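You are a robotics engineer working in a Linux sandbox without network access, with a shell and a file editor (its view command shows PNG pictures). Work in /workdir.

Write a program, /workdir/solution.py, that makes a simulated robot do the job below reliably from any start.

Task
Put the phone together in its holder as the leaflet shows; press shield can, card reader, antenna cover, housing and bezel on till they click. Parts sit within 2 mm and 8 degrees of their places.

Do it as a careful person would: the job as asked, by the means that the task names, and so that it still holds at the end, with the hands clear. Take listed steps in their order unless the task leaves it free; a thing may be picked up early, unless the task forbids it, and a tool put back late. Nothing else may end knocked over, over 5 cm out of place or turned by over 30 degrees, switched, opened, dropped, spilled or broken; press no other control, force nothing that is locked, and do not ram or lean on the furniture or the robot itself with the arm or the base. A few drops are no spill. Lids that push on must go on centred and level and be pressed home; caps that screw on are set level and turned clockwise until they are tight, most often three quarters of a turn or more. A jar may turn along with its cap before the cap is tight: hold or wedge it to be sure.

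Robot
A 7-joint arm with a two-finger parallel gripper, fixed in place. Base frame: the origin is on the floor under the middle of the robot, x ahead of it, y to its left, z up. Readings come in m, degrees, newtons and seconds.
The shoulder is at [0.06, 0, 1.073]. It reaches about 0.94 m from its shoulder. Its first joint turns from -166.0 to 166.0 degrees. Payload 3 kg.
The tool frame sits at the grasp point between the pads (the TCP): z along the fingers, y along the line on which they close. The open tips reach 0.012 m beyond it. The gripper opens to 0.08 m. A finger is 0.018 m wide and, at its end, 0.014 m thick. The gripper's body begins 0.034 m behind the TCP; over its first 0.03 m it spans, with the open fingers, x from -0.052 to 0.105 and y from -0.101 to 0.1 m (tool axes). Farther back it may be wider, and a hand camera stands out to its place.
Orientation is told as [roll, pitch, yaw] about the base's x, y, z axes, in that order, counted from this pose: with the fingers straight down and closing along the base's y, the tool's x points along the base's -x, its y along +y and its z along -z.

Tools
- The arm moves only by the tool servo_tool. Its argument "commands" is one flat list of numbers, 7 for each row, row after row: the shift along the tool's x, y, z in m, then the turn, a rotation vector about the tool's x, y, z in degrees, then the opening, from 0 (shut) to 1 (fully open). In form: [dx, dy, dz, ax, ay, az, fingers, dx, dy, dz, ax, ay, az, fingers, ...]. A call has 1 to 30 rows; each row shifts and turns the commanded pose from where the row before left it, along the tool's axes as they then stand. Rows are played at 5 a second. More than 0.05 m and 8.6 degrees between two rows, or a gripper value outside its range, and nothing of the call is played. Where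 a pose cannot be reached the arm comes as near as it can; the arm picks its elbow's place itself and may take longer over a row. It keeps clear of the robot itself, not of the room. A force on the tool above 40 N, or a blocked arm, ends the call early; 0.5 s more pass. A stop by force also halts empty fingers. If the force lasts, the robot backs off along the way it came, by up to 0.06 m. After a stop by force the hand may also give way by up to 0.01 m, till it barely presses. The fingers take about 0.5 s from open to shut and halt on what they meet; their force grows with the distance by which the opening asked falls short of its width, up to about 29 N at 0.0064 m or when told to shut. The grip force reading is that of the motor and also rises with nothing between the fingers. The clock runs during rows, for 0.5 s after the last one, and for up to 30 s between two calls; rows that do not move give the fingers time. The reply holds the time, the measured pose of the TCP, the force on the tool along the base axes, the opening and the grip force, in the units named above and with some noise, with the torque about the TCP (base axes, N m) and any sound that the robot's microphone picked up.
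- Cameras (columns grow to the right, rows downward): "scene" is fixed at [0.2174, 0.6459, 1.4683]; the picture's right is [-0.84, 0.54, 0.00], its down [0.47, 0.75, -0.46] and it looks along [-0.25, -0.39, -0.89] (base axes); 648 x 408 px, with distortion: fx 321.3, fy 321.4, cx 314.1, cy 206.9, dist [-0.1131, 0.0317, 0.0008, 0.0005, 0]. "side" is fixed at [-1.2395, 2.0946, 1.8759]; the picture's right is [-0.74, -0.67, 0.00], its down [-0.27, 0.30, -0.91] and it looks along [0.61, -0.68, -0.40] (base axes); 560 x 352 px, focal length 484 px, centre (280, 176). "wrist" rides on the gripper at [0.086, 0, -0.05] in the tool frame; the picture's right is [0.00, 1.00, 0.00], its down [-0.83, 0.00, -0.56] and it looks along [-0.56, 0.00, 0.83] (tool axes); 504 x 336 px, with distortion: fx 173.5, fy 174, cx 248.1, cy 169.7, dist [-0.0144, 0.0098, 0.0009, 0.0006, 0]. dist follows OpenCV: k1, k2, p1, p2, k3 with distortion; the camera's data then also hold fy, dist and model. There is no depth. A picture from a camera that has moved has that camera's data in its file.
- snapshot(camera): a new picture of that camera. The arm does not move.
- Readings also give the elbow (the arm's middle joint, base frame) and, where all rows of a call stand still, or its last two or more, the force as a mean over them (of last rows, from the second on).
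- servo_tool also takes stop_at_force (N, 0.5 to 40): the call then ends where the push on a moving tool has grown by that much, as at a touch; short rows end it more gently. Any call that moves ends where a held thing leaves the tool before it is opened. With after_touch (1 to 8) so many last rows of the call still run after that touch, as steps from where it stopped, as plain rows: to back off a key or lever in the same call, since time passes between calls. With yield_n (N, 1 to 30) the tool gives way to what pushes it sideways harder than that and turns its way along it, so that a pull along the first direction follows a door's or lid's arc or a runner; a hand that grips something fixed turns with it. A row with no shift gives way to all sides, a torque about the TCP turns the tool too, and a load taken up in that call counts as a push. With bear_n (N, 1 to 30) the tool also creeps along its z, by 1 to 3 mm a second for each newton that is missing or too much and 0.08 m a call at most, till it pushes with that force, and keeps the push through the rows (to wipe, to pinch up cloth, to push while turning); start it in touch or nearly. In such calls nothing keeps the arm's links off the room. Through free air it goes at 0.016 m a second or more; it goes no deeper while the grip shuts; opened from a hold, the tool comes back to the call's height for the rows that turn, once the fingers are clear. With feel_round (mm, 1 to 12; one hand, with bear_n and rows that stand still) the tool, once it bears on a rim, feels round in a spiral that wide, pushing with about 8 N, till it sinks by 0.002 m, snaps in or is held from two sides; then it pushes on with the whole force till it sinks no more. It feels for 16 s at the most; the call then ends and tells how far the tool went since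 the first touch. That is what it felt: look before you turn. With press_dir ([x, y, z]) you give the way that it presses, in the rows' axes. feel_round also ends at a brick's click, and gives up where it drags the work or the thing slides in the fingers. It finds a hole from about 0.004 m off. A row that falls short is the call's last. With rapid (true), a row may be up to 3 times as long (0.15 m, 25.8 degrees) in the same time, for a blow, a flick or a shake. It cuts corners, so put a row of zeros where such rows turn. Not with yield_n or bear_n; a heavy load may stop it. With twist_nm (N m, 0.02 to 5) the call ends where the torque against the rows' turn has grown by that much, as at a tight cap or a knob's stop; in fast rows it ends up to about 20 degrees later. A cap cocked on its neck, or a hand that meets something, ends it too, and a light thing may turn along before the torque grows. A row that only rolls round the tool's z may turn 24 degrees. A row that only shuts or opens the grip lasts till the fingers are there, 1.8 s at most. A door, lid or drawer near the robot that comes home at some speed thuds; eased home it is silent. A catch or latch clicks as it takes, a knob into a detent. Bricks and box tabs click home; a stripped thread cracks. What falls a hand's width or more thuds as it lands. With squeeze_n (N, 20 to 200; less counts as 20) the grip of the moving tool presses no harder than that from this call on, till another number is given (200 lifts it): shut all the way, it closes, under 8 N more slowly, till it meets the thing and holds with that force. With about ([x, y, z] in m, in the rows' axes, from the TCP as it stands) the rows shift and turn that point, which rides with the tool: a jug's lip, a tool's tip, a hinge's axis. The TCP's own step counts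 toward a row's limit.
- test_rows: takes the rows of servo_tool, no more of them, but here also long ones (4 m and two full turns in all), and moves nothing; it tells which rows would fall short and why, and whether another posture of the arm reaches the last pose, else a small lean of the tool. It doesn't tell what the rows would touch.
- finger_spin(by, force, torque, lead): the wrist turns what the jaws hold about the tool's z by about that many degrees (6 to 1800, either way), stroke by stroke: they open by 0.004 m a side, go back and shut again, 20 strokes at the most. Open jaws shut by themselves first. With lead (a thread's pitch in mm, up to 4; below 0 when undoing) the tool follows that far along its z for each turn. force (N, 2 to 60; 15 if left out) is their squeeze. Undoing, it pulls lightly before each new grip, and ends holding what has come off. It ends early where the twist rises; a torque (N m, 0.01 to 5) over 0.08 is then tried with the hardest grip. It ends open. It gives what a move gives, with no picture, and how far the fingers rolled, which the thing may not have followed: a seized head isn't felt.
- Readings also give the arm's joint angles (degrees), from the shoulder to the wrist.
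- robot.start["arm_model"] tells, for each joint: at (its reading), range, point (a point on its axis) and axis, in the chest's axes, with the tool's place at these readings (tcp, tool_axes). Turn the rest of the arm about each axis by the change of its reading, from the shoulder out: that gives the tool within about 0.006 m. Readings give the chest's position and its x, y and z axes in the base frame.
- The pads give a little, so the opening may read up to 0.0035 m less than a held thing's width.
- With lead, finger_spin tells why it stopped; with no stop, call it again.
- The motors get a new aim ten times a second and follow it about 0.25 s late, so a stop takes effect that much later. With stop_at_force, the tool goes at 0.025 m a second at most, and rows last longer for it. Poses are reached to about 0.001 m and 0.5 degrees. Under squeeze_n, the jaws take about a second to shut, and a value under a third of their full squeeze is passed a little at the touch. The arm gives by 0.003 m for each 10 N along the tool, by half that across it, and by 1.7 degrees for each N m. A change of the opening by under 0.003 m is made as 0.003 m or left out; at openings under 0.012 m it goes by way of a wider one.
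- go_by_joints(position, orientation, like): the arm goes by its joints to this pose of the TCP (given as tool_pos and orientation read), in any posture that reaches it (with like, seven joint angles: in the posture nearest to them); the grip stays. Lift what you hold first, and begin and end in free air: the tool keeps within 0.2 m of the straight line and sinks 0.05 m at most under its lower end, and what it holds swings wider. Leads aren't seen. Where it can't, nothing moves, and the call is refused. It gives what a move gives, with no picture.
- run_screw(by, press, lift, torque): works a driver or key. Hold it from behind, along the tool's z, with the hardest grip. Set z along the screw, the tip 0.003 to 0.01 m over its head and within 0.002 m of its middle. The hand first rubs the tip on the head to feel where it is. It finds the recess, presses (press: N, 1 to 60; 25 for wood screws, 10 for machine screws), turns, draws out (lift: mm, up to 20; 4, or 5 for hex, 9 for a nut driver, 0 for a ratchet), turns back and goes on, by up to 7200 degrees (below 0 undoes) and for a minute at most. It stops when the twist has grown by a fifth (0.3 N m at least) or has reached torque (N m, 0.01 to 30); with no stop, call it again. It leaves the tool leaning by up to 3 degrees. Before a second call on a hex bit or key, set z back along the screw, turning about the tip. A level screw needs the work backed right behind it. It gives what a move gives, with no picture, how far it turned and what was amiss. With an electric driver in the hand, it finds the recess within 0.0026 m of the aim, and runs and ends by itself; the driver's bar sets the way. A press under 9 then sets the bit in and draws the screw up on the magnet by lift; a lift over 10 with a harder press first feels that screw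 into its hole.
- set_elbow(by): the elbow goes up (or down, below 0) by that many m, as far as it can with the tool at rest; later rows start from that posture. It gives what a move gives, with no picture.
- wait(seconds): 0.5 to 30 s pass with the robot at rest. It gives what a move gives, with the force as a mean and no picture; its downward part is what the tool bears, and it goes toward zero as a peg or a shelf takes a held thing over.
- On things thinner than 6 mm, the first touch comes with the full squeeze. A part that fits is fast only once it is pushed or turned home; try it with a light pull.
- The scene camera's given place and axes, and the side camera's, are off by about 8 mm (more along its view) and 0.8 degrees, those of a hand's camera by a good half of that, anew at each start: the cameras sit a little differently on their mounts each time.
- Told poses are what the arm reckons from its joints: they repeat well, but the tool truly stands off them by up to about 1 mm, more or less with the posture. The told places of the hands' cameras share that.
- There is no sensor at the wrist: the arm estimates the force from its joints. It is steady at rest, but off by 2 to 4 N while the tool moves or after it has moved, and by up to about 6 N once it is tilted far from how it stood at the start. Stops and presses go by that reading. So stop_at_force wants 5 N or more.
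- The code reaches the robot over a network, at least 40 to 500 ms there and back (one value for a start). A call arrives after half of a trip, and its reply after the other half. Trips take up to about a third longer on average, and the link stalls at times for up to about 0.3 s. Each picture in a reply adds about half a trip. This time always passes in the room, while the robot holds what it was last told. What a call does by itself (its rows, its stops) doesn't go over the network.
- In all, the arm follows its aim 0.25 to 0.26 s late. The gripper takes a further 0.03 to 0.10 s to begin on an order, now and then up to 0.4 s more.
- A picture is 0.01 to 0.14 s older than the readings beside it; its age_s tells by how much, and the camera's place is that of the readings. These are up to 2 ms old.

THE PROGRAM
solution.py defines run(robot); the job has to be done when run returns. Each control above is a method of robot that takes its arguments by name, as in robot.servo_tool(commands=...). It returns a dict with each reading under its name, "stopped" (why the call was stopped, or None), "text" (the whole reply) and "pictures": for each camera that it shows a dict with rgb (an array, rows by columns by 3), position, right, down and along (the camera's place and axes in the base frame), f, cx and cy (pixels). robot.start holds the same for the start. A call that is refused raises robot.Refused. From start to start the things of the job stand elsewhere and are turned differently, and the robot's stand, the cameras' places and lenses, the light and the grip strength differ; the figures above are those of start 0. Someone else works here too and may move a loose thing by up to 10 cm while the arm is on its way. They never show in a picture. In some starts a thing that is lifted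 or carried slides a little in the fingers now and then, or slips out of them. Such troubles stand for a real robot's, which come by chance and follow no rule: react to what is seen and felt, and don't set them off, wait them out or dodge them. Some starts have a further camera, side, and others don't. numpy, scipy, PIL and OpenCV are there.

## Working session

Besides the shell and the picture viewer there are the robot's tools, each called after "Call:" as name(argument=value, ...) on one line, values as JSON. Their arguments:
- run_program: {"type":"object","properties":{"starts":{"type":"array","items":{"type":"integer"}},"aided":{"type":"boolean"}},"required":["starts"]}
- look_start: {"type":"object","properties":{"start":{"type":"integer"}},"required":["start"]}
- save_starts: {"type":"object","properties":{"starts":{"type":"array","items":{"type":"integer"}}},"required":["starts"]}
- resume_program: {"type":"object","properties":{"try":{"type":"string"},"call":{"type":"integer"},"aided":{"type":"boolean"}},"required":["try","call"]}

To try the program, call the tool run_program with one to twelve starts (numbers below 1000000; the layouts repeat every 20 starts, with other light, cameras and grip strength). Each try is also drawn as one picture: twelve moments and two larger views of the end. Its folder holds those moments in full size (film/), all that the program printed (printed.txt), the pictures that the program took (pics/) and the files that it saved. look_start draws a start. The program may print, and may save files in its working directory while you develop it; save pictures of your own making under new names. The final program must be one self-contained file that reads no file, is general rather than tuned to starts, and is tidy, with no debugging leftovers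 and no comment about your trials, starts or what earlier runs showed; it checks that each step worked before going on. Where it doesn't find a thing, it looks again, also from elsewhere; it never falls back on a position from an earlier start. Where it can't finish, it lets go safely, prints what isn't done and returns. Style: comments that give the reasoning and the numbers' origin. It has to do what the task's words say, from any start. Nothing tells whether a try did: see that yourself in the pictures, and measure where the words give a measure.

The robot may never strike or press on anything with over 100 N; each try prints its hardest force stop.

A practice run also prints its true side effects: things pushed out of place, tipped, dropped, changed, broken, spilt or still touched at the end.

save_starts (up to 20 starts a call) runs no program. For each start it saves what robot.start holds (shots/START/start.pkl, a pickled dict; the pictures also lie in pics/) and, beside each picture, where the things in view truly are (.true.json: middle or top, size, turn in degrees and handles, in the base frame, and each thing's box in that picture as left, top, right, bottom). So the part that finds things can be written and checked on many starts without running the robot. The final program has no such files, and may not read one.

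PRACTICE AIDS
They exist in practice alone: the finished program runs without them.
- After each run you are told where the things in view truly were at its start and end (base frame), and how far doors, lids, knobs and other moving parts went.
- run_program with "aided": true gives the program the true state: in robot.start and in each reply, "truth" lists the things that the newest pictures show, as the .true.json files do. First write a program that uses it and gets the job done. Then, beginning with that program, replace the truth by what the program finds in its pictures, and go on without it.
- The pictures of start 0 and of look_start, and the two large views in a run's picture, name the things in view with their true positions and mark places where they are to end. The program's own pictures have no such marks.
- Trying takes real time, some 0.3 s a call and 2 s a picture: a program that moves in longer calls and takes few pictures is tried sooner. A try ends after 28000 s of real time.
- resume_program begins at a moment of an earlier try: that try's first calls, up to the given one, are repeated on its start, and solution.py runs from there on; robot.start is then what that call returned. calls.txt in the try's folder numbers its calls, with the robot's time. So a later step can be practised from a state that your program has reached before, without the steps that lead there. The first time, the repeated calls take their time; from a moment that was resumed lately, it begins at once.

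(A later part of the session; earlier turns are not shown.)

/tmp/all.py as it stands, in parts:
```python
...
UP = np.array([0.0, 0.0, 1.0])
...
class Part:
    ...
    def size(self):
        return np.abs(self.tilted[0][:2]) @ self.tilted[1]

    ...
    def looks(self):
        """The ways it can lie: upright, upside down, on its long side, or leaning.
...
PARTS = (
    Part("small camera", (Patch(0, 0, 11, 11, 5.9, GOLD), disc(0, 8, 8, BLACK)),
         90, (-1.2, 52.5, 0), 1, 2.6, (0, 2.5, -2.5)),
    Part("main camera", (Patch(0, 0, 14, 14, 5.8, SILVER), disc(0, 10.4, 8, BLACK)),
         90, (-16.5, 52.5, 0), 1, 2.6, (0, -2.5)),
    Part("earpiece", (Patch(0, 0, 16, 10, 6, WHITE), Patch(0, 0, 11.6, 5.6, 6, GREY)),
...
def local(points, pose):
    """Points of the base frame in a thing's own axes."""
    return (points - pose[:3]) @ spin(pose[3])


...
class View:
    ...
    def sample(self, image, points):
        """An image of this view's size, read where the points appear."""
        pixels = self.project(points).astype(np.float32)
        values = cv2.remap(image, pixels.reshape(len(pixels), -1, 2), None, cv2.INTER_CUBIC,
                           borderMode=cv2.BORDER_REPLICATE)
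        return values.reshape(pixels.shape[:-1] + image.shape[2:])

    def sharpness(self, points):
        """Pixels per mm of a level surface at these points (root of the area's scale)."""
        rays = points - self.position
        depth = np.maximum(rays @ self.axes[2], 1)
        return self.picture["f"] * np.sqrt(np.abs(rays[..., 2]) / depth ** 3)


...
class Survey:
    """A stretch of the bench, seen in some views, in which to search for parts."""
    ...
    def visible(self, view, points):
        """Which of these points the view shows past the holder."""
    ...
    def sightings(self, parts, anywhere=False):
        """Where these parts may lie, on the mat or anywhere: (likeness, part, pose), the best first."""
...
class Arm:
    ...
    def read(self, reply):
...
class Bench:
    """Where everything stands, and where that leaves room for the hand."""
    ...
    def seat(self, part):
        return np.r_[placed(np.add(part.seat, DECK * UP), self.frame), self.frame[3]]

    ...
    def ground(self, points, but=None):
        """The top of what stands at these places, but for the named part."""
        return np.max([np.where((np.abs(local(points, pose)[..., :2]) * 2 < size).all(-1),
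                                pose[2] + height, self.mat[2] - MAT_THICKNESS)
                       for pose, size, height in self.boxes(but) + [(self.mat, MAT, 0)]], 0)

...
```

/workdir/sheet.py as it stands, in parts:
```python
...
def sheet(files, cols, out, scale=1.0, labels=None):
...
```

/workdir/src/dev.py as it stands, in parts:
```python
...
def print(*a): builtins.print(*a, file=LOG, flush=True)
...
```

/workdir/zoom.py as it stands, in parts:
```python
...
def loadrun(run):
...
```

```bash
cd /workdir; cat src/dev.py; cat chaos.py; cat sub.py; cat ep.sh; cat t16.py; cat t13.py; cat loadrun.py; ls; ls runs 2>/dev/null | tail -30
```

```text
# ================= development only =================
import pickle, time, traceback
np.set_printoptions(suppress=True, linewidth=200, precision=1)
import builtins
LOG = open('log.txt', 'w')
def print(*a): builtins.print(*a, file=LOG, flush=True)
TRUTH, SHOTS, STATE = {}, [], {'clock': 0, 'calls': 0}
class Spy:
    def __init__(s, robot):
        s.r = robot; s.start = robot.start; s.Refused = robot.Refused; s.note(robot.start)
    def note(s, r):
        for t in r.get('truth') or []: TRUTH[t['name']] = t
        STATE['clock'] = r.get('clock', STATE['clock']); STATE['calls'] += 1; s.last = r if 'wrist_force' in r else s.last
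        if 'heard' in r['text'] and 'snap' not in r['text']: print('   HEARD', [l for l in r['text'].split('\n') if 'heard' in l])
        if 'out of reach' in r['text'] or (r.get('stopped') and 'as was asked' not in r['stopped']): print('   STOP', [l for l in r['text'].split('\n') if 'reach' in l or 'stopped' in l], r['joint angles'], r['orientation'])
        return r
    def servo_tool(s, **k):
        if STATE['clock'] > STATE.get('cap', 4000): raise RuntimeError('dev time cap')
        return s.note(STATE.get('chaos', lambda f, k: f(**k))(s.r.servo_tool, k))
    def snapshot(s, **k): return s.note(s.r.snapshot(**k))
_view = Arm.view
def view(self, mount):
    v = _view(self, mount)
    SHOTS.append(dict(pic={k: x for k, x in v.picture.items() if k != 'rgb'}, tcp=v.tcp, axes=v.tool_axes, mount=mount, truth=dict(TRUTH), width=self.width, call=STATE['calls'] - 1))
    return v
Arm.view = view
def tp(name):
    t = TRUTH.get(name)
    return None if t is None else np.r_[np.array(t['centre'][:2]) * 1000, t['foot_top_z'][0] * 1000, t['yaw']]
def terr(name, pose, period=360):
    t = tp(name)
    if t is None: return ''
    return '%s %.0f t%d' % (local(t[:3], pose), wrap(t[3] - pose[3], period), TRUTH[name]['tilt'])
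def sight(J, p, q, like):
    n = p.name; t = tp(n); true = '' if t is None else ' true at %s t%d' % (np.round(local(t[:3], J.bench.mat)), TRUTH[n]['tilt'])
    return '%s %s%s %s like %.2f at %s' % (n, 'up' if p.seat else 'over', '/%d' % p.tilt if p.tilt else '', np.round(p.size), like, np.round(local(q[:3], J.bench.mat))) + true
def dbg(kind, *a):
    if kind == 'found':
        STATE.setdefault('like', {})[a[0].name] = a[2]; return
    if kind == 'marks':
        STATE['marks'] = a[1]; return
    J = a[0]; out = None
    if kind == 'cal':
        l = TRUTH.get('phone leaflet'); e = ''
        if l:
            lt = np.r_[(np.array(l['centre']) * 1000 - spin(l['yaw'])[:, 1] * 96.5)[:2], 740, l['yaw']]; e = (local(J.bench.leaflet[:3], lt)[:2], round(J.bench.leaflet[3] - lt[3], 1))
        out = (a[1], J.mount, J.bench.frame, terr('phone frame', J.bench.frame), 'leaf', round(a[2], 2), e); STATE['job'] = J
    elif kind == 'survey':
        STATE['missing'] = [p.name for p in PARTS if p.name not in J.bench.loose and p not in J.bench.fitted]
        out = ['missing', STATE['missing'], 'low', [(n, round(float(STATE['like'][n]), 2)) for n in J.bench.loose if STATE['like'][n] < .8]]
        out += [(p.name, terr(p.name, q, p.period)) for p, q in J.bench.loose.values() if tp(p.name) is not None and np.hypot(*(tp(p.name) - q)[:2]) > 3]
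    elif kind in ('inspect', 'try'):
        if kind == 'inspect' and a[1].seat and J.bench.on_mat(a[1],a[2]) and a[3] > SURE: return
        out = [sight(J, *a[1:])]
    elif kind == 'turned': out = ('w %.1f' % J.arm.width,)
    elif kind == 'pick':
        g = a[1]; out = (g.part.name.upper(), 'like %.2f' % STATE['like'][g.part.name], 't%g s%g l%g g%g' % (g.turn, g.shift, g.lean, g.gap), J.bench.rank(g, a[2]), terr(g.part.name, a[2], g.part.period), 'floor %.1f' % a[3], (J.arm.tcp - a[4])[:2])
    elif kind == 'grip': out = ('w %.1f lead %.1f' % a[1:3], a[3][:2])
    elif kind == 'hover': out = ('w %.1f' % J.arm.width,)
    elif kind == 'put': out = (a[1], 'high %.1f' % a[2], ((J.arm.tcp - a[3]) @ spin(J.bench.frame[3]))[:2])
    elif kind == 'seat': out = (a[2][:2], '%.1f like %.2f' % a[3:5], 'm%.1f' % STATE['marks'], terr(a[1].name, J.bench.seat(a[1]), a[1].period))
    elif kind in ('aside', 'top', 'rubbed', 'feel', 'slid'): out = np.round(a[1:], 1)
    elif kind == 'trouble': out = ('w %.1f' % J.arm.width, local(J.arm.tcp, J.bench.mat))
    else: out = a
    print('%4d %3d p%d %s' % (STATE['clock'], STATE['calls'] - 1, len(SHOTS), kind), *out)
_run = run
def run(robot):
    t0 = time.time()
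    spy = Spy(robot)
    try: _run(spy)
    except Exception: print(traceback.format_exc()[-900:])
    J = STATE.get('job')
    if J:
        spy.snapshot(camera='scene')
        print('FINAL', len(J.bench.fitted), [(p.name, terr(p.name, J.bench.seat(p), p.period)) for p in J.bench.fitted if tp(p.name) is not None and (np.abs(local(tp(p.name)[:3], J.bench.seat(p))).max() > 1.9 or TRUTH[p.name]['tilt'] or abs(wrap(tp(p.name)[3] - J.bench.frame[3], p.period)) > 4)])
    pickle.dump((SHOTS, J and J.bench.frame, J and J.bench.leaflet), open('shots.pkl', 'wb'))
    builtins.print('END', round(time.time() - t0), 's real', STATE['clock'], 's sim', STATE['calls'], 'calls')


# ---- development only: lets go of parts on the way, to practise the recoveries
STATE['cap'] = 2600; CH = {'done': set(), 'kind': None, 'p': 0.42}
_insert = Job.insert
def insert(self):
    rng = CH.setdefault('rng', np.random.default_rng(int(abs(self.bench.frame.sum()) * 1e4)))
    name = self.held.part.name
    if name not in CH['done']:
        CH['done'].add(name)
        if rng.random() < CH['p']: CH.update(kind=rng.choice(['lift', 'main', 'down'], p=[.08, .8, .12]), job=self, name=name)
    try: return _insert(self)
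    finally: CH['kind'] = None
Job.insert = insert
def chaos(call, k):
    if not CH['kind']: return call(**k)
    rows = np.reshape(k['commands'], (-1, 7)); total = rows[:, :3].sum(0) * 1000; J = CH['job']
    flat = np.hypot(*rows[:, :2].T).sum() * 1000
    kind = 'main' if flat > 25 else 'lift' if total[2] < -15 else 'down' if total[2] > 10 else None
    if kind != CH['kind']: return call(**k)
    CH['kind'] = None
    at = int((len(rows) - 1) * CH['rng'].random() ** 0.7)
    rows = np.r_[rows, np.zeros((3, 7))][:at + 3]; rows[at:, 6] = min(1, (J.arm.width + 10) / 80)
    r = call(commands=[float(x) for x in rows.ravel()])
    print('%4d %3d p%d chaos' % (STATE['clock'], STATE['calls'] - 1, len(SHOTS)), CH['name'].upper(), kind)
    return dict(r, stopped='the held thing left the tool')
STATE['chaos'] = chaos
def sub(f,*pairs):
    f='/workdir/src/'+f; s=open(f).read()
    for a,b in pairs:
        assert s.count(a)==1,(f,a,s.count(a))
        s=s.replace(a,b)
    open(f,'w').write(s)
#!/bin/bash
# ep.sh RUN FROM TO : compact log between two sim times
awk -v a=$2 -v b=$3 '{ if ($1 ~ /^[0-9]+$/) t=$1+0; if (t>=a && t<=b) print }' runs/$1/log.txt | grep -v " hover \|STOP \[\]\|held thing left the tool\|trouble w" | sed -E 's/np.float64//g; s/ +/ /g; s/\[ /[/g; s/\. / /g; s/\.\]/]/g; s/^ ?([0-9]+) [0-9]+ /\1 /; s/small camera/sc/g; s/main camera/mc/g; s/(charging|haptic|antenna|pouch|back|camera|main|card) ([a-z]+)/\2/g; s/survey missing/srv/; s/true at/true/; s/(grip w [^[]*).*/\1/; s/(floor [^ ]*).*/\1/; s/(put .*high [^ ]*).*/\1/' | cut -c1-125
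import sys
from zoom import *
S,V,fr,leaf=loadrun(sys.argv[1]); a,b=int(sys.argv[2])-14,int(sys.argv[3])-14; ims=[];lab=[]
for k in eval(sys.argv[4]):
    u,v=V[a+k],V[b+k]; gx=np.arange(-110,110,.7); gy=np.arange(-120,120,.7); pts=placed(lattice(gx,gy,[20]).reshape(len(gx),len(gy),3),fr)
    A,B=(w.sample(cv2.GaussianBlur(w.rgb,(0,0),1),pts)*w.shows(pts)[...,None] for w in (u,v))
    d=np.abs(np.log((A.clip(0)+12)/(B.clip(0)+12))).max(-1)
    for im in (B*1.3,np.repeat(d[...,None],3,-1)*500): ims.append(np.clip(im,0,255).astype(np.uint8).transpose(1,0,2)[::-1,:,::-1]); lab.append(k)
    print(k,np.round(u.position-v.position,1),end=' ')
sheet(ims[::2]+ims[1::2],len(ims)//2,'v/a.png',1,lab[::2]*2)
"""t13.py RUN firstview count [fitted]: offline survey on a run's pictures"""
import sys,time
from zoom import *
exec(''.join(open(f'src/{f}.py').read() for f in('b_survey','c_arm','d_plan')))
np.set_printoptions(suppress=True,linewidth=200,precision=1)
S,V,fr,leaf=loadrun(sys.argv[1]); a=int(sys.argv[2])-1; V=V[a:a+int(sys.argv[3])]; T=S[a+len(V)-1]['truth']
B=Bench(None,fr); B.leaflet=leaf; B.fitted=list(PARTS[:int(sys.argv[4])]) if len(sys.argv)>4 else []; parts=[p for p in PARTS if p not in B.fitted]
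L={}
def dbg(*a): pass
t0=time.time(); U=Survey(V,B,fr,(310,170),10)
for _ in range(2):
    for l,p,q in U.sightings([p for p in parts if p.name not in B.loose]):
        if l>.5 and p.name not in B.loose and not B.taken(p,q): B.loose[p.name]=p,q; L[p.name]=l
print(round(time.time()-t0),'s',np.sort(list(L.values())))
for p in parts:
    t=T[p.name]; c=np.array(t['centre'])*1000
    if p.name in B.loose:
        l,q=B.loose[p.name]
        if np.hypot(*(c-q[:3])[:2])<2.5 and not t['tilt']: continue
        print(p.name,local(q[:3],fr),round(L[p.name],2)); del B.loose[p.name]
    print(p.name,'true',local(c,fr),t['tilt']); tried={False:[],True:[]}
    for l,look,q in U.sightings(p.looks[:3],True):
        places=tried[q[2]>fr[2]]
        if len(places)<7 and all(np.linalg.norm(q[:2]-x)>10 for x in places): places.append(q[:2]); print('   ',bool(look.seat),look.tilt,look.size,local(q[:3],fr),round(l,2))
print(round(time.time()-t0),'s')
base.py
build.sh
cal1.py
cal2.npy
cal2.py
cal20.pkl
cal20b.pkl
cal3.py
cal4.py
cal5.npy
chaos.py
data.py
ep.sh
ex1.py
ex2.py
ex3.py
ex4.py
ex5.py
ex6.py
f1.py
geo.py
k1.py
l1.py
lay.py
mkexp.py
o0
o1
o1.py
o2.py
pics
refine.py
runs
sheet.py
shots
show.py
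show2.py
show3.py
solution.py
src
src_023
src_old
start0
sub.py
summ.py
sv0.pkl
sv1.pkl
t1.py
t10.py
t11.py
t12.py
t13.py
t14.py
t15.py
t16.py
t2.py
t3.py
t4.py
t5.py
t6.py
t7.py
t8.py
t9.py
tr.py
v
vis0.py
x1.py
x2.py
z2.py
z3.py
zoom.py
016_start8
017_start6
018_start6
019_start6
020_start10
020_start14
020_start3
020_start9
021_start14
022_start14
023_start100
023_start101
023_start102
023_start103
023_start104
023_start105
023_start107
023_start109
023_start111
023_start112
024_start106
024_start108
024_start109
024_start113
024_start114
024_start115
024_start116
024_start117
024_start118
024_start119cat: loadrun.py: No such file or directory
```

```bash
cd /workdir; grep -h " inspect " runs/024_*/log.txt | sed -E 's/ +/ /g; s/\[ /[/g; s/\. / /g; s/\.\]/]/g' | python -c "
import sys,re,numpy as np
rows=[]
for l in sys.stdin:
    m=re.search(r'inspect (\w+ ?\w*) (up|over)(/-?\d+)? \[(.*?)\] like (\S+) at \[(.*?)\] true at \[(.*?)\] t(\d+)',l)
    if not m: continue
    a=np.array(m[6].split(),float); t=np.array(m[7].split(),float)
    rows.append((m[2],bool(m[3]),np.hypot(*(a-t)[:2])<6,float(m[5]),m[1],int(m[8]),a))
for k in ('up','over'):
  for tl in (False,True):
    for ok in (True,False):
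        v=sorted(r[3] for r in rows if r[:3]==(k,tl,ok)); print(k,'tilt' if tl else 'level','true' if ok else 'false',len(v),np.round(v if ok else v[-14:],2).tolist())
print([ (r[4],r[0],r[5],r[3]) for r in rows if r[1] and r[2]])
"; cat zoom.py | head -40
```

```text
up level true 12 [0.92, 1.06, 1.14, 1.18, 1.2, 1.44, 1.49, 1.49, 1.52, 1.58, 1.62, 1.69]
up level false 13 [0.0, 0.0, 0.45, 0.49, 0.5, 0.51, 0.51, 0.52, 0.56, 0.56, 0.73, 0.73, 0.78]
up tilt true 1 [1.11]
up tilt false 9 [0.44, 0.5, 0.55, 0.56, 0.58, 0.59, 0.64, 0.65, 0.66]
over level true 36 [1.31, 1.39, 1.47, 1.49, 1.53, 1.58, 1.88, 1.92, 1.93, 1.95, 1.95, 1.97, 1.98, 2.01, 2.01, 2.03, 2.04, 2.05, 2.06, 2.07, 2.08, 2.09, 2.1, 2.1, 2.13, 2.15, 2.16, 2.16, 2.17, 2.17, 2.17, 2.19, 2.2, 2.2, 3.06, 3.21]
over level false 32 [0.81, 0.81, 0.83, 0.84, 0.92, 0.97, 1.06, 1.1, 1.12, 1.13, 1.15, 1.17, 1.2, 1.46]
over tilt true 0 []
over tilt false 13 [0.08, 0.37, 0.46, 0.61, 0.65, 0.81, 0.82, 0.85, 0.88, 0.89, 0.89, 0.9, 0.9]
[('card reader', 'up', 47, 1.11)]
"""zoom.py RUN half idx[:x,y,z] ... : rectified crops in the frame's axes"""
import sys,pickle,glob
exec(open('src/a_head.py').read()+open('src/b_vision.py').read())
from sheet import sheet
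def loadrun(run):
    d=glob.glob(f'runs/{run}*')[0]; S,fr,leaf=pickle.load(open(d+'/shots.pkl','rb'))
    fs=sorted(glob.glob(d+'/pics/*_wrist.png'),key=lambda f:int(f.split('/')[-1].split('_')[0])); fs=fs[len(fs)-len(S):]
    class Lazy:
        def __len__(_): return len(S)
        def __getitem__(me,i):
            if isinstance(i,slice): return [me[k] for k in range(len(S))[i]]
            s=S[i]; return HandView(dict(s['pic'],rgb=cv2.imread(fs[i])[...,::-1].copy()),s['tcp'],s['axes'],s['mount'])
    V=Lazy()
    return S,V,fr,leaf
if __name__=='__main__':
    S,V,fr,leaf=loadrun(sys.argv[1]); half=float(sys.argv[2]); ims=[];lab=[]; c=[0,0,30]
    for a in sys.argv[3:]:
        i,_,p=a.partition(':'); v=V[int(i)-1]; lab.append(i)
        if p=='raw': ims.append(np.uint8(np.clip(v.rgb*1.2,0,255))[...,::-1]); continue
        if p: c=[float(x) for x in p.split(',')]
        g=np.linspace(-half,half,330); pts=lattice(g+c[0],g+c[1],[c[2]]).reshape(len(g),len(g),3)
        ims.append(np.clip(v.sample(v.rgb,placed(pts,fr))*1.3,0,255).astype(np.uint8).transpose(1,0,2)[::-1,:,::-1])
    sheet(ims,min(4,len(ims)),'v/a.png',1,lab)
```

```bash
cd /workdir; for r in runs/024_*; do echo == $r; grep " survey \|chaos" $r/log.txt | awk '{ if ($4=="survey") printf "%s:S ", $3; else printf "\n  %s:%s_%s ", $3,$5,$6 }'; echo; done
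```

```text
== runs/024_start106
p24:S 
  p26:SMALL_CAMERA p40:S 
  p44:MAIN_CAMERA p58:S p74:S p90:S p106:S p122:S p138:S p154:S 
== runs/024_start108
p24:S p39:S 
  p48:LOUDSPEAKER_main p62:S p82:S 
  p90:ANTENNA_COVER p104:S p121:S 
  p133:MAIN_BOARD p147:S 
  p156:SHIELD_CAN 
  p167:BACK_HOUSING p181:S p198:S p215:S p232:S p249:S p266:S 
== runs/024_start109
p24:S 
  p26:SMALL_CAMERA p40:S 
  p44:MAIN_CAMERA p58:S p75:S 
== runs/024_start113
p24:S 
  p26:SMALL_CAMERA p40:S 
  p43:MAIN_CAMERA p57:S 
  p60:EARPIECE_main p74:S 
  p83:LOUDSPEAKER_main p97:S 
  p122:POUCH_BATTERY p136:S 
  p145:CAMERA_BEZEL p159:S 
== runs/024_start114
p24:S 
  p35:LOUDSPEAKER_main p49:S 
  p63:ANTENNA_COVER p77:S p99:S p139:S p156:S 
  p171:SHIELD_CAN p185:S 
  p197:BACK_HOUSING p211:S 
== runs/024_start115
p24:S 
  p25:SMALL_CAMERA p39:S 
  p58:EARPIECE_lift p72:S 
  p75:CHARGING_PORT p89:S p104:S 
  p124:ANTENNA_COVER p138:S 
  p148:CARD_READER p162:S p190:S p215:S 
== runs/024_start116
p24:S 
  p27:MAIN_CAMERA p41:S 
  p44:EARPIECE_main p58:S 
  p63:LOUDSPEAKER_main p77:S 
  p90:SHIELD_CAN p104:S 
  p107:CARD_READER p121:S p139:S p177:S p215:S 
== runs/024_start117
p24:S 
  p25:SMALL_CAMERA p39:S p54:S p70:S p86:S p101:S p116:S p131:S 
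  p149:ANTENNA_COVER 
  p157:CARD_READER p171:S 
== runs/024_start118
p24:S 
  p27:MAIN_CAMERA p41:S p57:S p73:S p89:S p105:S p120:S p135:S 
== runs/024_start119
p24:S p39:S p54:S p69:S p84:S p100:S p115:S p130:S 
```

```bash
cd /workdir; cat > t17.py <<'E'
"""change maps between surveys"""
import sys,time
from zoom import *
exec(''.join(open(f'src/{f}.py').read() for f in('b_survey','c_arm','d_plan')))
np.set_printoptions(suppress=True,linewidth=200,precision=1)
def dbg(*a): pass
CASES=[('024_start114',99,6),('024_start115',89,3),('024_start115',162,9),('024_start108',215,11),('024_start116',139,9),('024_start106',74,1),('024_start117',70,0),('024_start113',159,12),('024_start109',75,1),('024_start116',77,4),('024_start108',147,7),('024_start113',74,2)]
def get(run,p,n):
    S,V,fr,leaf=loadrun(run); keep=[k for k in range(14) if k not in(8,9)]
    B=Bench(None,fr); B.leaflet=leaf; B.fitted=list(PARTS[:n])
    A=Survey([V[10+k] for k in keep],B,fr,(310,170),10); U=Survey([V[p-14+k] for k in keep],B,fr,(310,170),10)
    return A,U,B,S[p-1]['truth'],fr
def change(U,A):
    points=U.points+UP*(U.bench.ground(U.points)[...,None]+2)
    total,weights=0,1e-3
    for now,then in zip(U.views,A.views):
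        ratio=np.log((now.sample(now.rgb,points).clip(0)+12)/(then.sample(then.rgb,points).clip(0)+12))
        ratio=cv2.GaussianBlur(ratio,(0,0),1)-cv2.GaussianBlur(ratio,(0,0),10)
        w=now.sharpness(points)**4*U.visible(now,points)
        total=total+w*np.abs(ratio).max(-1).clip(0,.3); weights=weights+w
    return np.float32(total/weights)
if __name__=='__main__':
    ims=[];lab=[]
    for run,p,n in CASES[int(sys.argv[1]):int(sys.argv[2])]:
        A,U,B,T,fr=get(run,p,n); c=change(U,A); t=local(np.array(T[PARTS[n].name]['centre'])*1000,fr)
        b=cv2.blur(c,(11,11)); i,j=int(t[0]+320),int(t[1]+180)
        print(run,PARTS[n].name,t,T[PARTS[n].name]['tilt'],'at part %.3f'%b[i,j],'pct',np.round(np.percentile(b,[50,80,90,95])*1000))
        im=np.repeat(np.uint8(np.clip(c*1200,0,255))[...,None],3,-1); im[...,2][b>.05]=160
        cv2.circle(im,(j,i),16,(0,255,0),1); ims.append(np.ascontiguousarray(im.transpose(1,0,2)[::-1])); lab.append(run[-3:])
    sheet(ims,2,'v/a.png',1,lab)
E
OMP_NUM_THREADS=1 timeout 500 python t17.py 0 6
```

```text
024_start114 antenna cover [ 23.9 -71.3  24.7] 37 at part 0.241 pct [10. 28. 49. 98.]
024_start115 charging port [ 30.6 -26.8  28.7] 30 at part 0.283 pct [18. 46. 66. 85.]
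024_start115 card reader [34.2 46.  24.7] 43 at part 0.265 pct [ 21.  56.  92. 166.]
024_start108 back housing [-71.7   2.3  16.5] 20 at part 0.175 pct [ 16. 116. 229. 267.]
024_start116 card reader [-53.8  58.8   8.1] 67 at part 0.272 pct [ 13.  42.  77. 163.]
024_start106 main camera [-72.3  14.2   3.9] 180 at part 0.281 pct [17. 30. 42. 55.]
```

View /workdir/v/a.png

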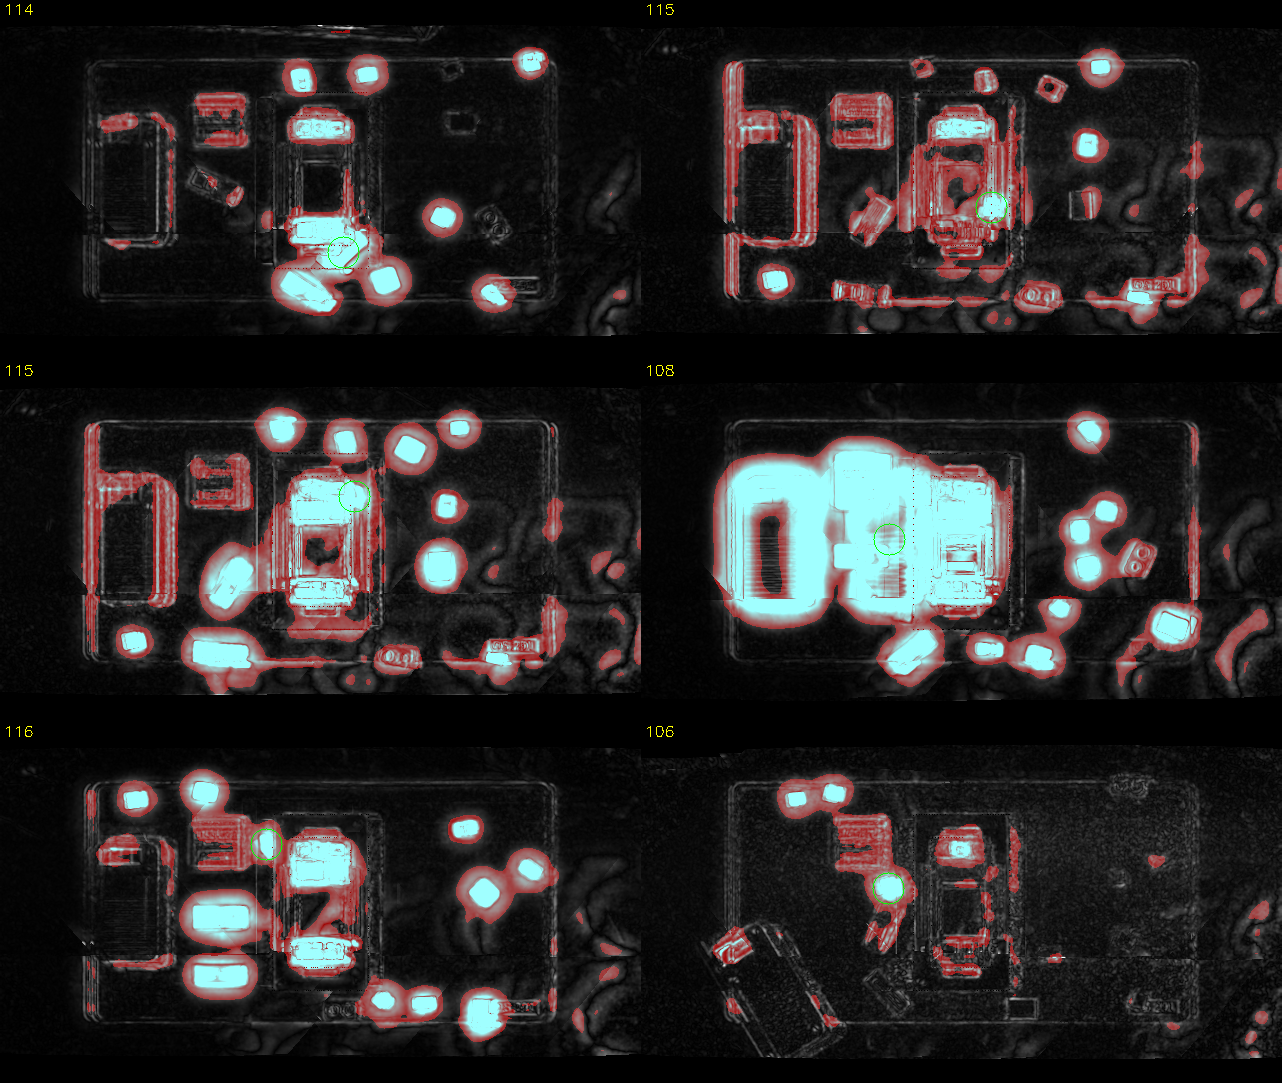

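```bash
cd /workdir; cat > t18.py <<'E'
from t17 import *
import pickle
out=[]
for run,p,n in CASES[int(sys.argv[1])::2]:
    A,U,B,T,fr=get(run,p,n); part=PARTS[n]; c=change(U,A); t=np.array(T[part.name]['centre'])*1000
    S,_,_,_=loadrun(run); T0=S[23]['truth']
    pose=lambda t:np.r_[np.array(t['centre'][:2])*1000,fr[2],t['yaw']]
    for q in PARTS[n+1:]: B.loose[q.name]=q,pose(T[q.name])
    known=[(q,pose(T0[q.name])) for q in PARTS]+list(B.loose.values())+[(q,B.seat(q)) for q in B.fitted]
    ch=cv2.blur(c,(5,5))>0.17; novel=np.float32(ch)
    for q,w in known: novel[(np.abs(local(U.points,w)[...,:2])<q.size/2+4).all(-1)]=0
    t0=time.time(); s0=U.sightings(part.looks[:3],True); t1=time.time()
    U.inside&=cv2.dilate(np.float32(ch),np.ones((7,7)))>0
    s1=U.sightings(part.looks[:3],True); s2=s1+U.sightings(part.looks[3:],True); t2=time.time()
    def bonus(s): return novel[(np.abs(local(U.points,s[2])[...,:2])<s[1].size/2).all(-1)].mean()
    def rank(ss,k=0):
        places=[]
        for l,look,q in sorted(ss,key=lambda s:-s[0]-k*bonus(s)):
            if all(np.linalg.norm(q[:2]-x)>10 for x in places):
                places.append(q[:2])
                if np.linalg.norm(q[:2]-t[:2])<11: return '%d(%.2f,%.1f,%.0fmm)'%(len(places),l,bonus((l,look,q)),np.linalg.norm(q[:2]-t[:2]))
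        return '-'
    nb=cv2.GaussianBlur(novel,(0,0),part.size.min()/3); i=np.unravel_index(nb.argmax(),nb.shape)
    print(run[-3:],part.name,T[part.name]['tilt'],'| V0',rank(s0),'V1',rank(s1),'V2',rank(s2),'V3',rank(s1,1),'V23',rank(s2,1),'blob %.0f mm %.2f'%(np.linalg.norm(U.points[i][:2]-t[:2]),nb.max()),'t %.0f %.0f'%(t1-t0,t2-t1),flush=True)
E
export OMP_NUM_THREADS=1; (timeout 560 python t18.py 0 > o0 2>&1 & timeout 560 python t18.py 1 > o1 2>&1; wait); cat o0 o1
```

```text
114 antenna cover 37 | V0 5(0.60,0.9,1mm) V1 1(0.64,0.9,1mm) V2 1(0.84,1.0,0mm) V3 1(0.64,0.9,1mm) V23 1(0.84,1.0,0mm) blob 9 mm 0.95 t 99 194
115 card reader 43 | V0 3(0.63,0.9,0mm) V1 2(0.63,0.9,0mm) V2 1(1.16,1.0,1mm) V3 1(0.63,0.9,0mm) V23 1(1.16,1.0,1mm) blob 3 mm 0.89 t 40 100
115 charging port 30 | V0 4(0.67,1.0,2mm) V1 7(0.67,1.0,2mm) V2 1(1.31,1.0,1mm) V3 1(0.67,1.0,2mm) V23 1(1.31,1.0,1mm) blob 3 mm 0.99 t 77 213
```

```bash
cd /workdir; cat > t18.py <<'E'
from t17 import *
for run,p,n in CASES[int(sys.argv[1])::2]:
    A,U,B,T,fr=get(run,p,n); part=PARTS[n]; t=np.array(T[part.name]['centre'])*1000
    S,_,_,_=loadrun(run); T0=S[23]['truth']
    pose=lambda t:np.r_[np.array(t['centre'][:2])*1000,fr[2],t['yaw']]
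    for q in PARTS[n+1:]: B.loose[q.name]=q,pose(T[q.name])
    known=[(q,pose(T0[q.name])) for q in PARTS]+list(B.loose.values())+[(q,B.seat(q)) for q in B.fitted]
    points=U.points+UP*(B.ground(U.points)[...,None]+2)
    for hp in (0,1):
        total,weights=0,1e-3
        for now,then in zip(U.views,A.views):
            ratio=np.log((now.sample(now.rgb,points).clip(0)+12)/(then.sample(then.rgb,points).clip(0)+12))
            ratio=cv2.blur(ratio,(3,3))-hp*cv2.blur(ratio,(31,31))
            w=now.sharpness(points)**4*U.visible(now,points)
            total=total+w*np.abs(ratio).max(-1).clip(0,.3); weights=weights+w
        novel=np.float32(total/weights>0.2)*U.inside
        for q,w in known: novel[(np.abs(local(U.points,w)[...,:2])<q.size/2+4).all(-1)]=0
        nb=cv2.GaussianBlur(novel,(0,0),part.radius/2); o=''
        for _ in range(3):
            i,j=np.unravel_index(nb.argmax(),nb.shape); o+=' %3.0fmm %.2f'%(np.linalg.norm(U.points[i,j][:2]-t[:2]),nb.max())
            cv2.circle(nb,(int(j),int(i)),int(part.radius+6),0,-1)
        print(run[-3:],'%-14s'%part.name,'%3d'%T[part.name]['tilt'],hp,o,flush=True)
E
export OMP_NUM_THREADS=1; (timeout 560 python t18.py 0 > o0 2>&1 & timeout 560 python t18.py 1 > o1 2>&1; wait); cat o0 o1
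```

```text
114 antenna cover   37 0  272mm 0.61   2mm 0.54 265mm 0.49
114 antenna cover   37 1    6mm 0.54  25mm 0.26  37mm 0.15
115 card reader     43 0  288mm 1.00 271mm 1.00 249mm 1.00
115 card reader     43 1    5mm 0.79  13mm 0.30 118mm 0.26
116 card reader     67 0    2mm 0.80 357mm 0.51 366mm 0.39
116 card reader     67 1    0mm 0.68 132mm 0.29  68mm 0.25
117 small camera     0 0  324mm 1.00 324mm 1.00 326mm 1.00
117 small camera     0 1    1mm 0.88 177mm 0.26  13mm 0.10
109 main camera    180 0    2mm 0.95  17mm 0.30  14mm 0.25
109 main camera    180 1    2mm 0.97  17mm 0.35  16mm 0.30
108 main board      34 0    2mm 0.67  35mm 0.17  31mm 0.16
108 main board      34 1    2mm 0.66  31mm 0.16  35mm 0.16
115 charging port   30 0  243mm 1.00 260mm 1.00 266mm 1.00
115 charging port   30 1    2mm 0.86  18mm 0.31  15mm 0.28
108 back housing    20 0   15mm 0.51 376mm 0.27  63mm 0.25
108 back housing    20 1   12mm 0.39  66mm 0.27  68mm 0.25
106 main camera    180 0    2mm 0.94  13mm 0.29 374mm 0.28
106 main camera    180 1    2mm 0.93  14mm 0.29  16mm 0.23
113 camera bezel     0 0    2mm 0.81  60mm 0.45  56mm 0.44
113 camera bezel     0 1    0mm 0.77 225mm 0.72 224mm 0.58
116 loudspeaker      0 0    1mm 0.79  18mm 0.15  19mm 0.15
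116 loudspeaker      0 1    0mm 0.79  19mm 0.15  19mm 0.14
113 earpiece       180 0    3mm 0.94  12mm 0.39  18mm 0.31
113 earpiece       180 1    3mm 0.97  17mm 0.45  13mm 0.44
```

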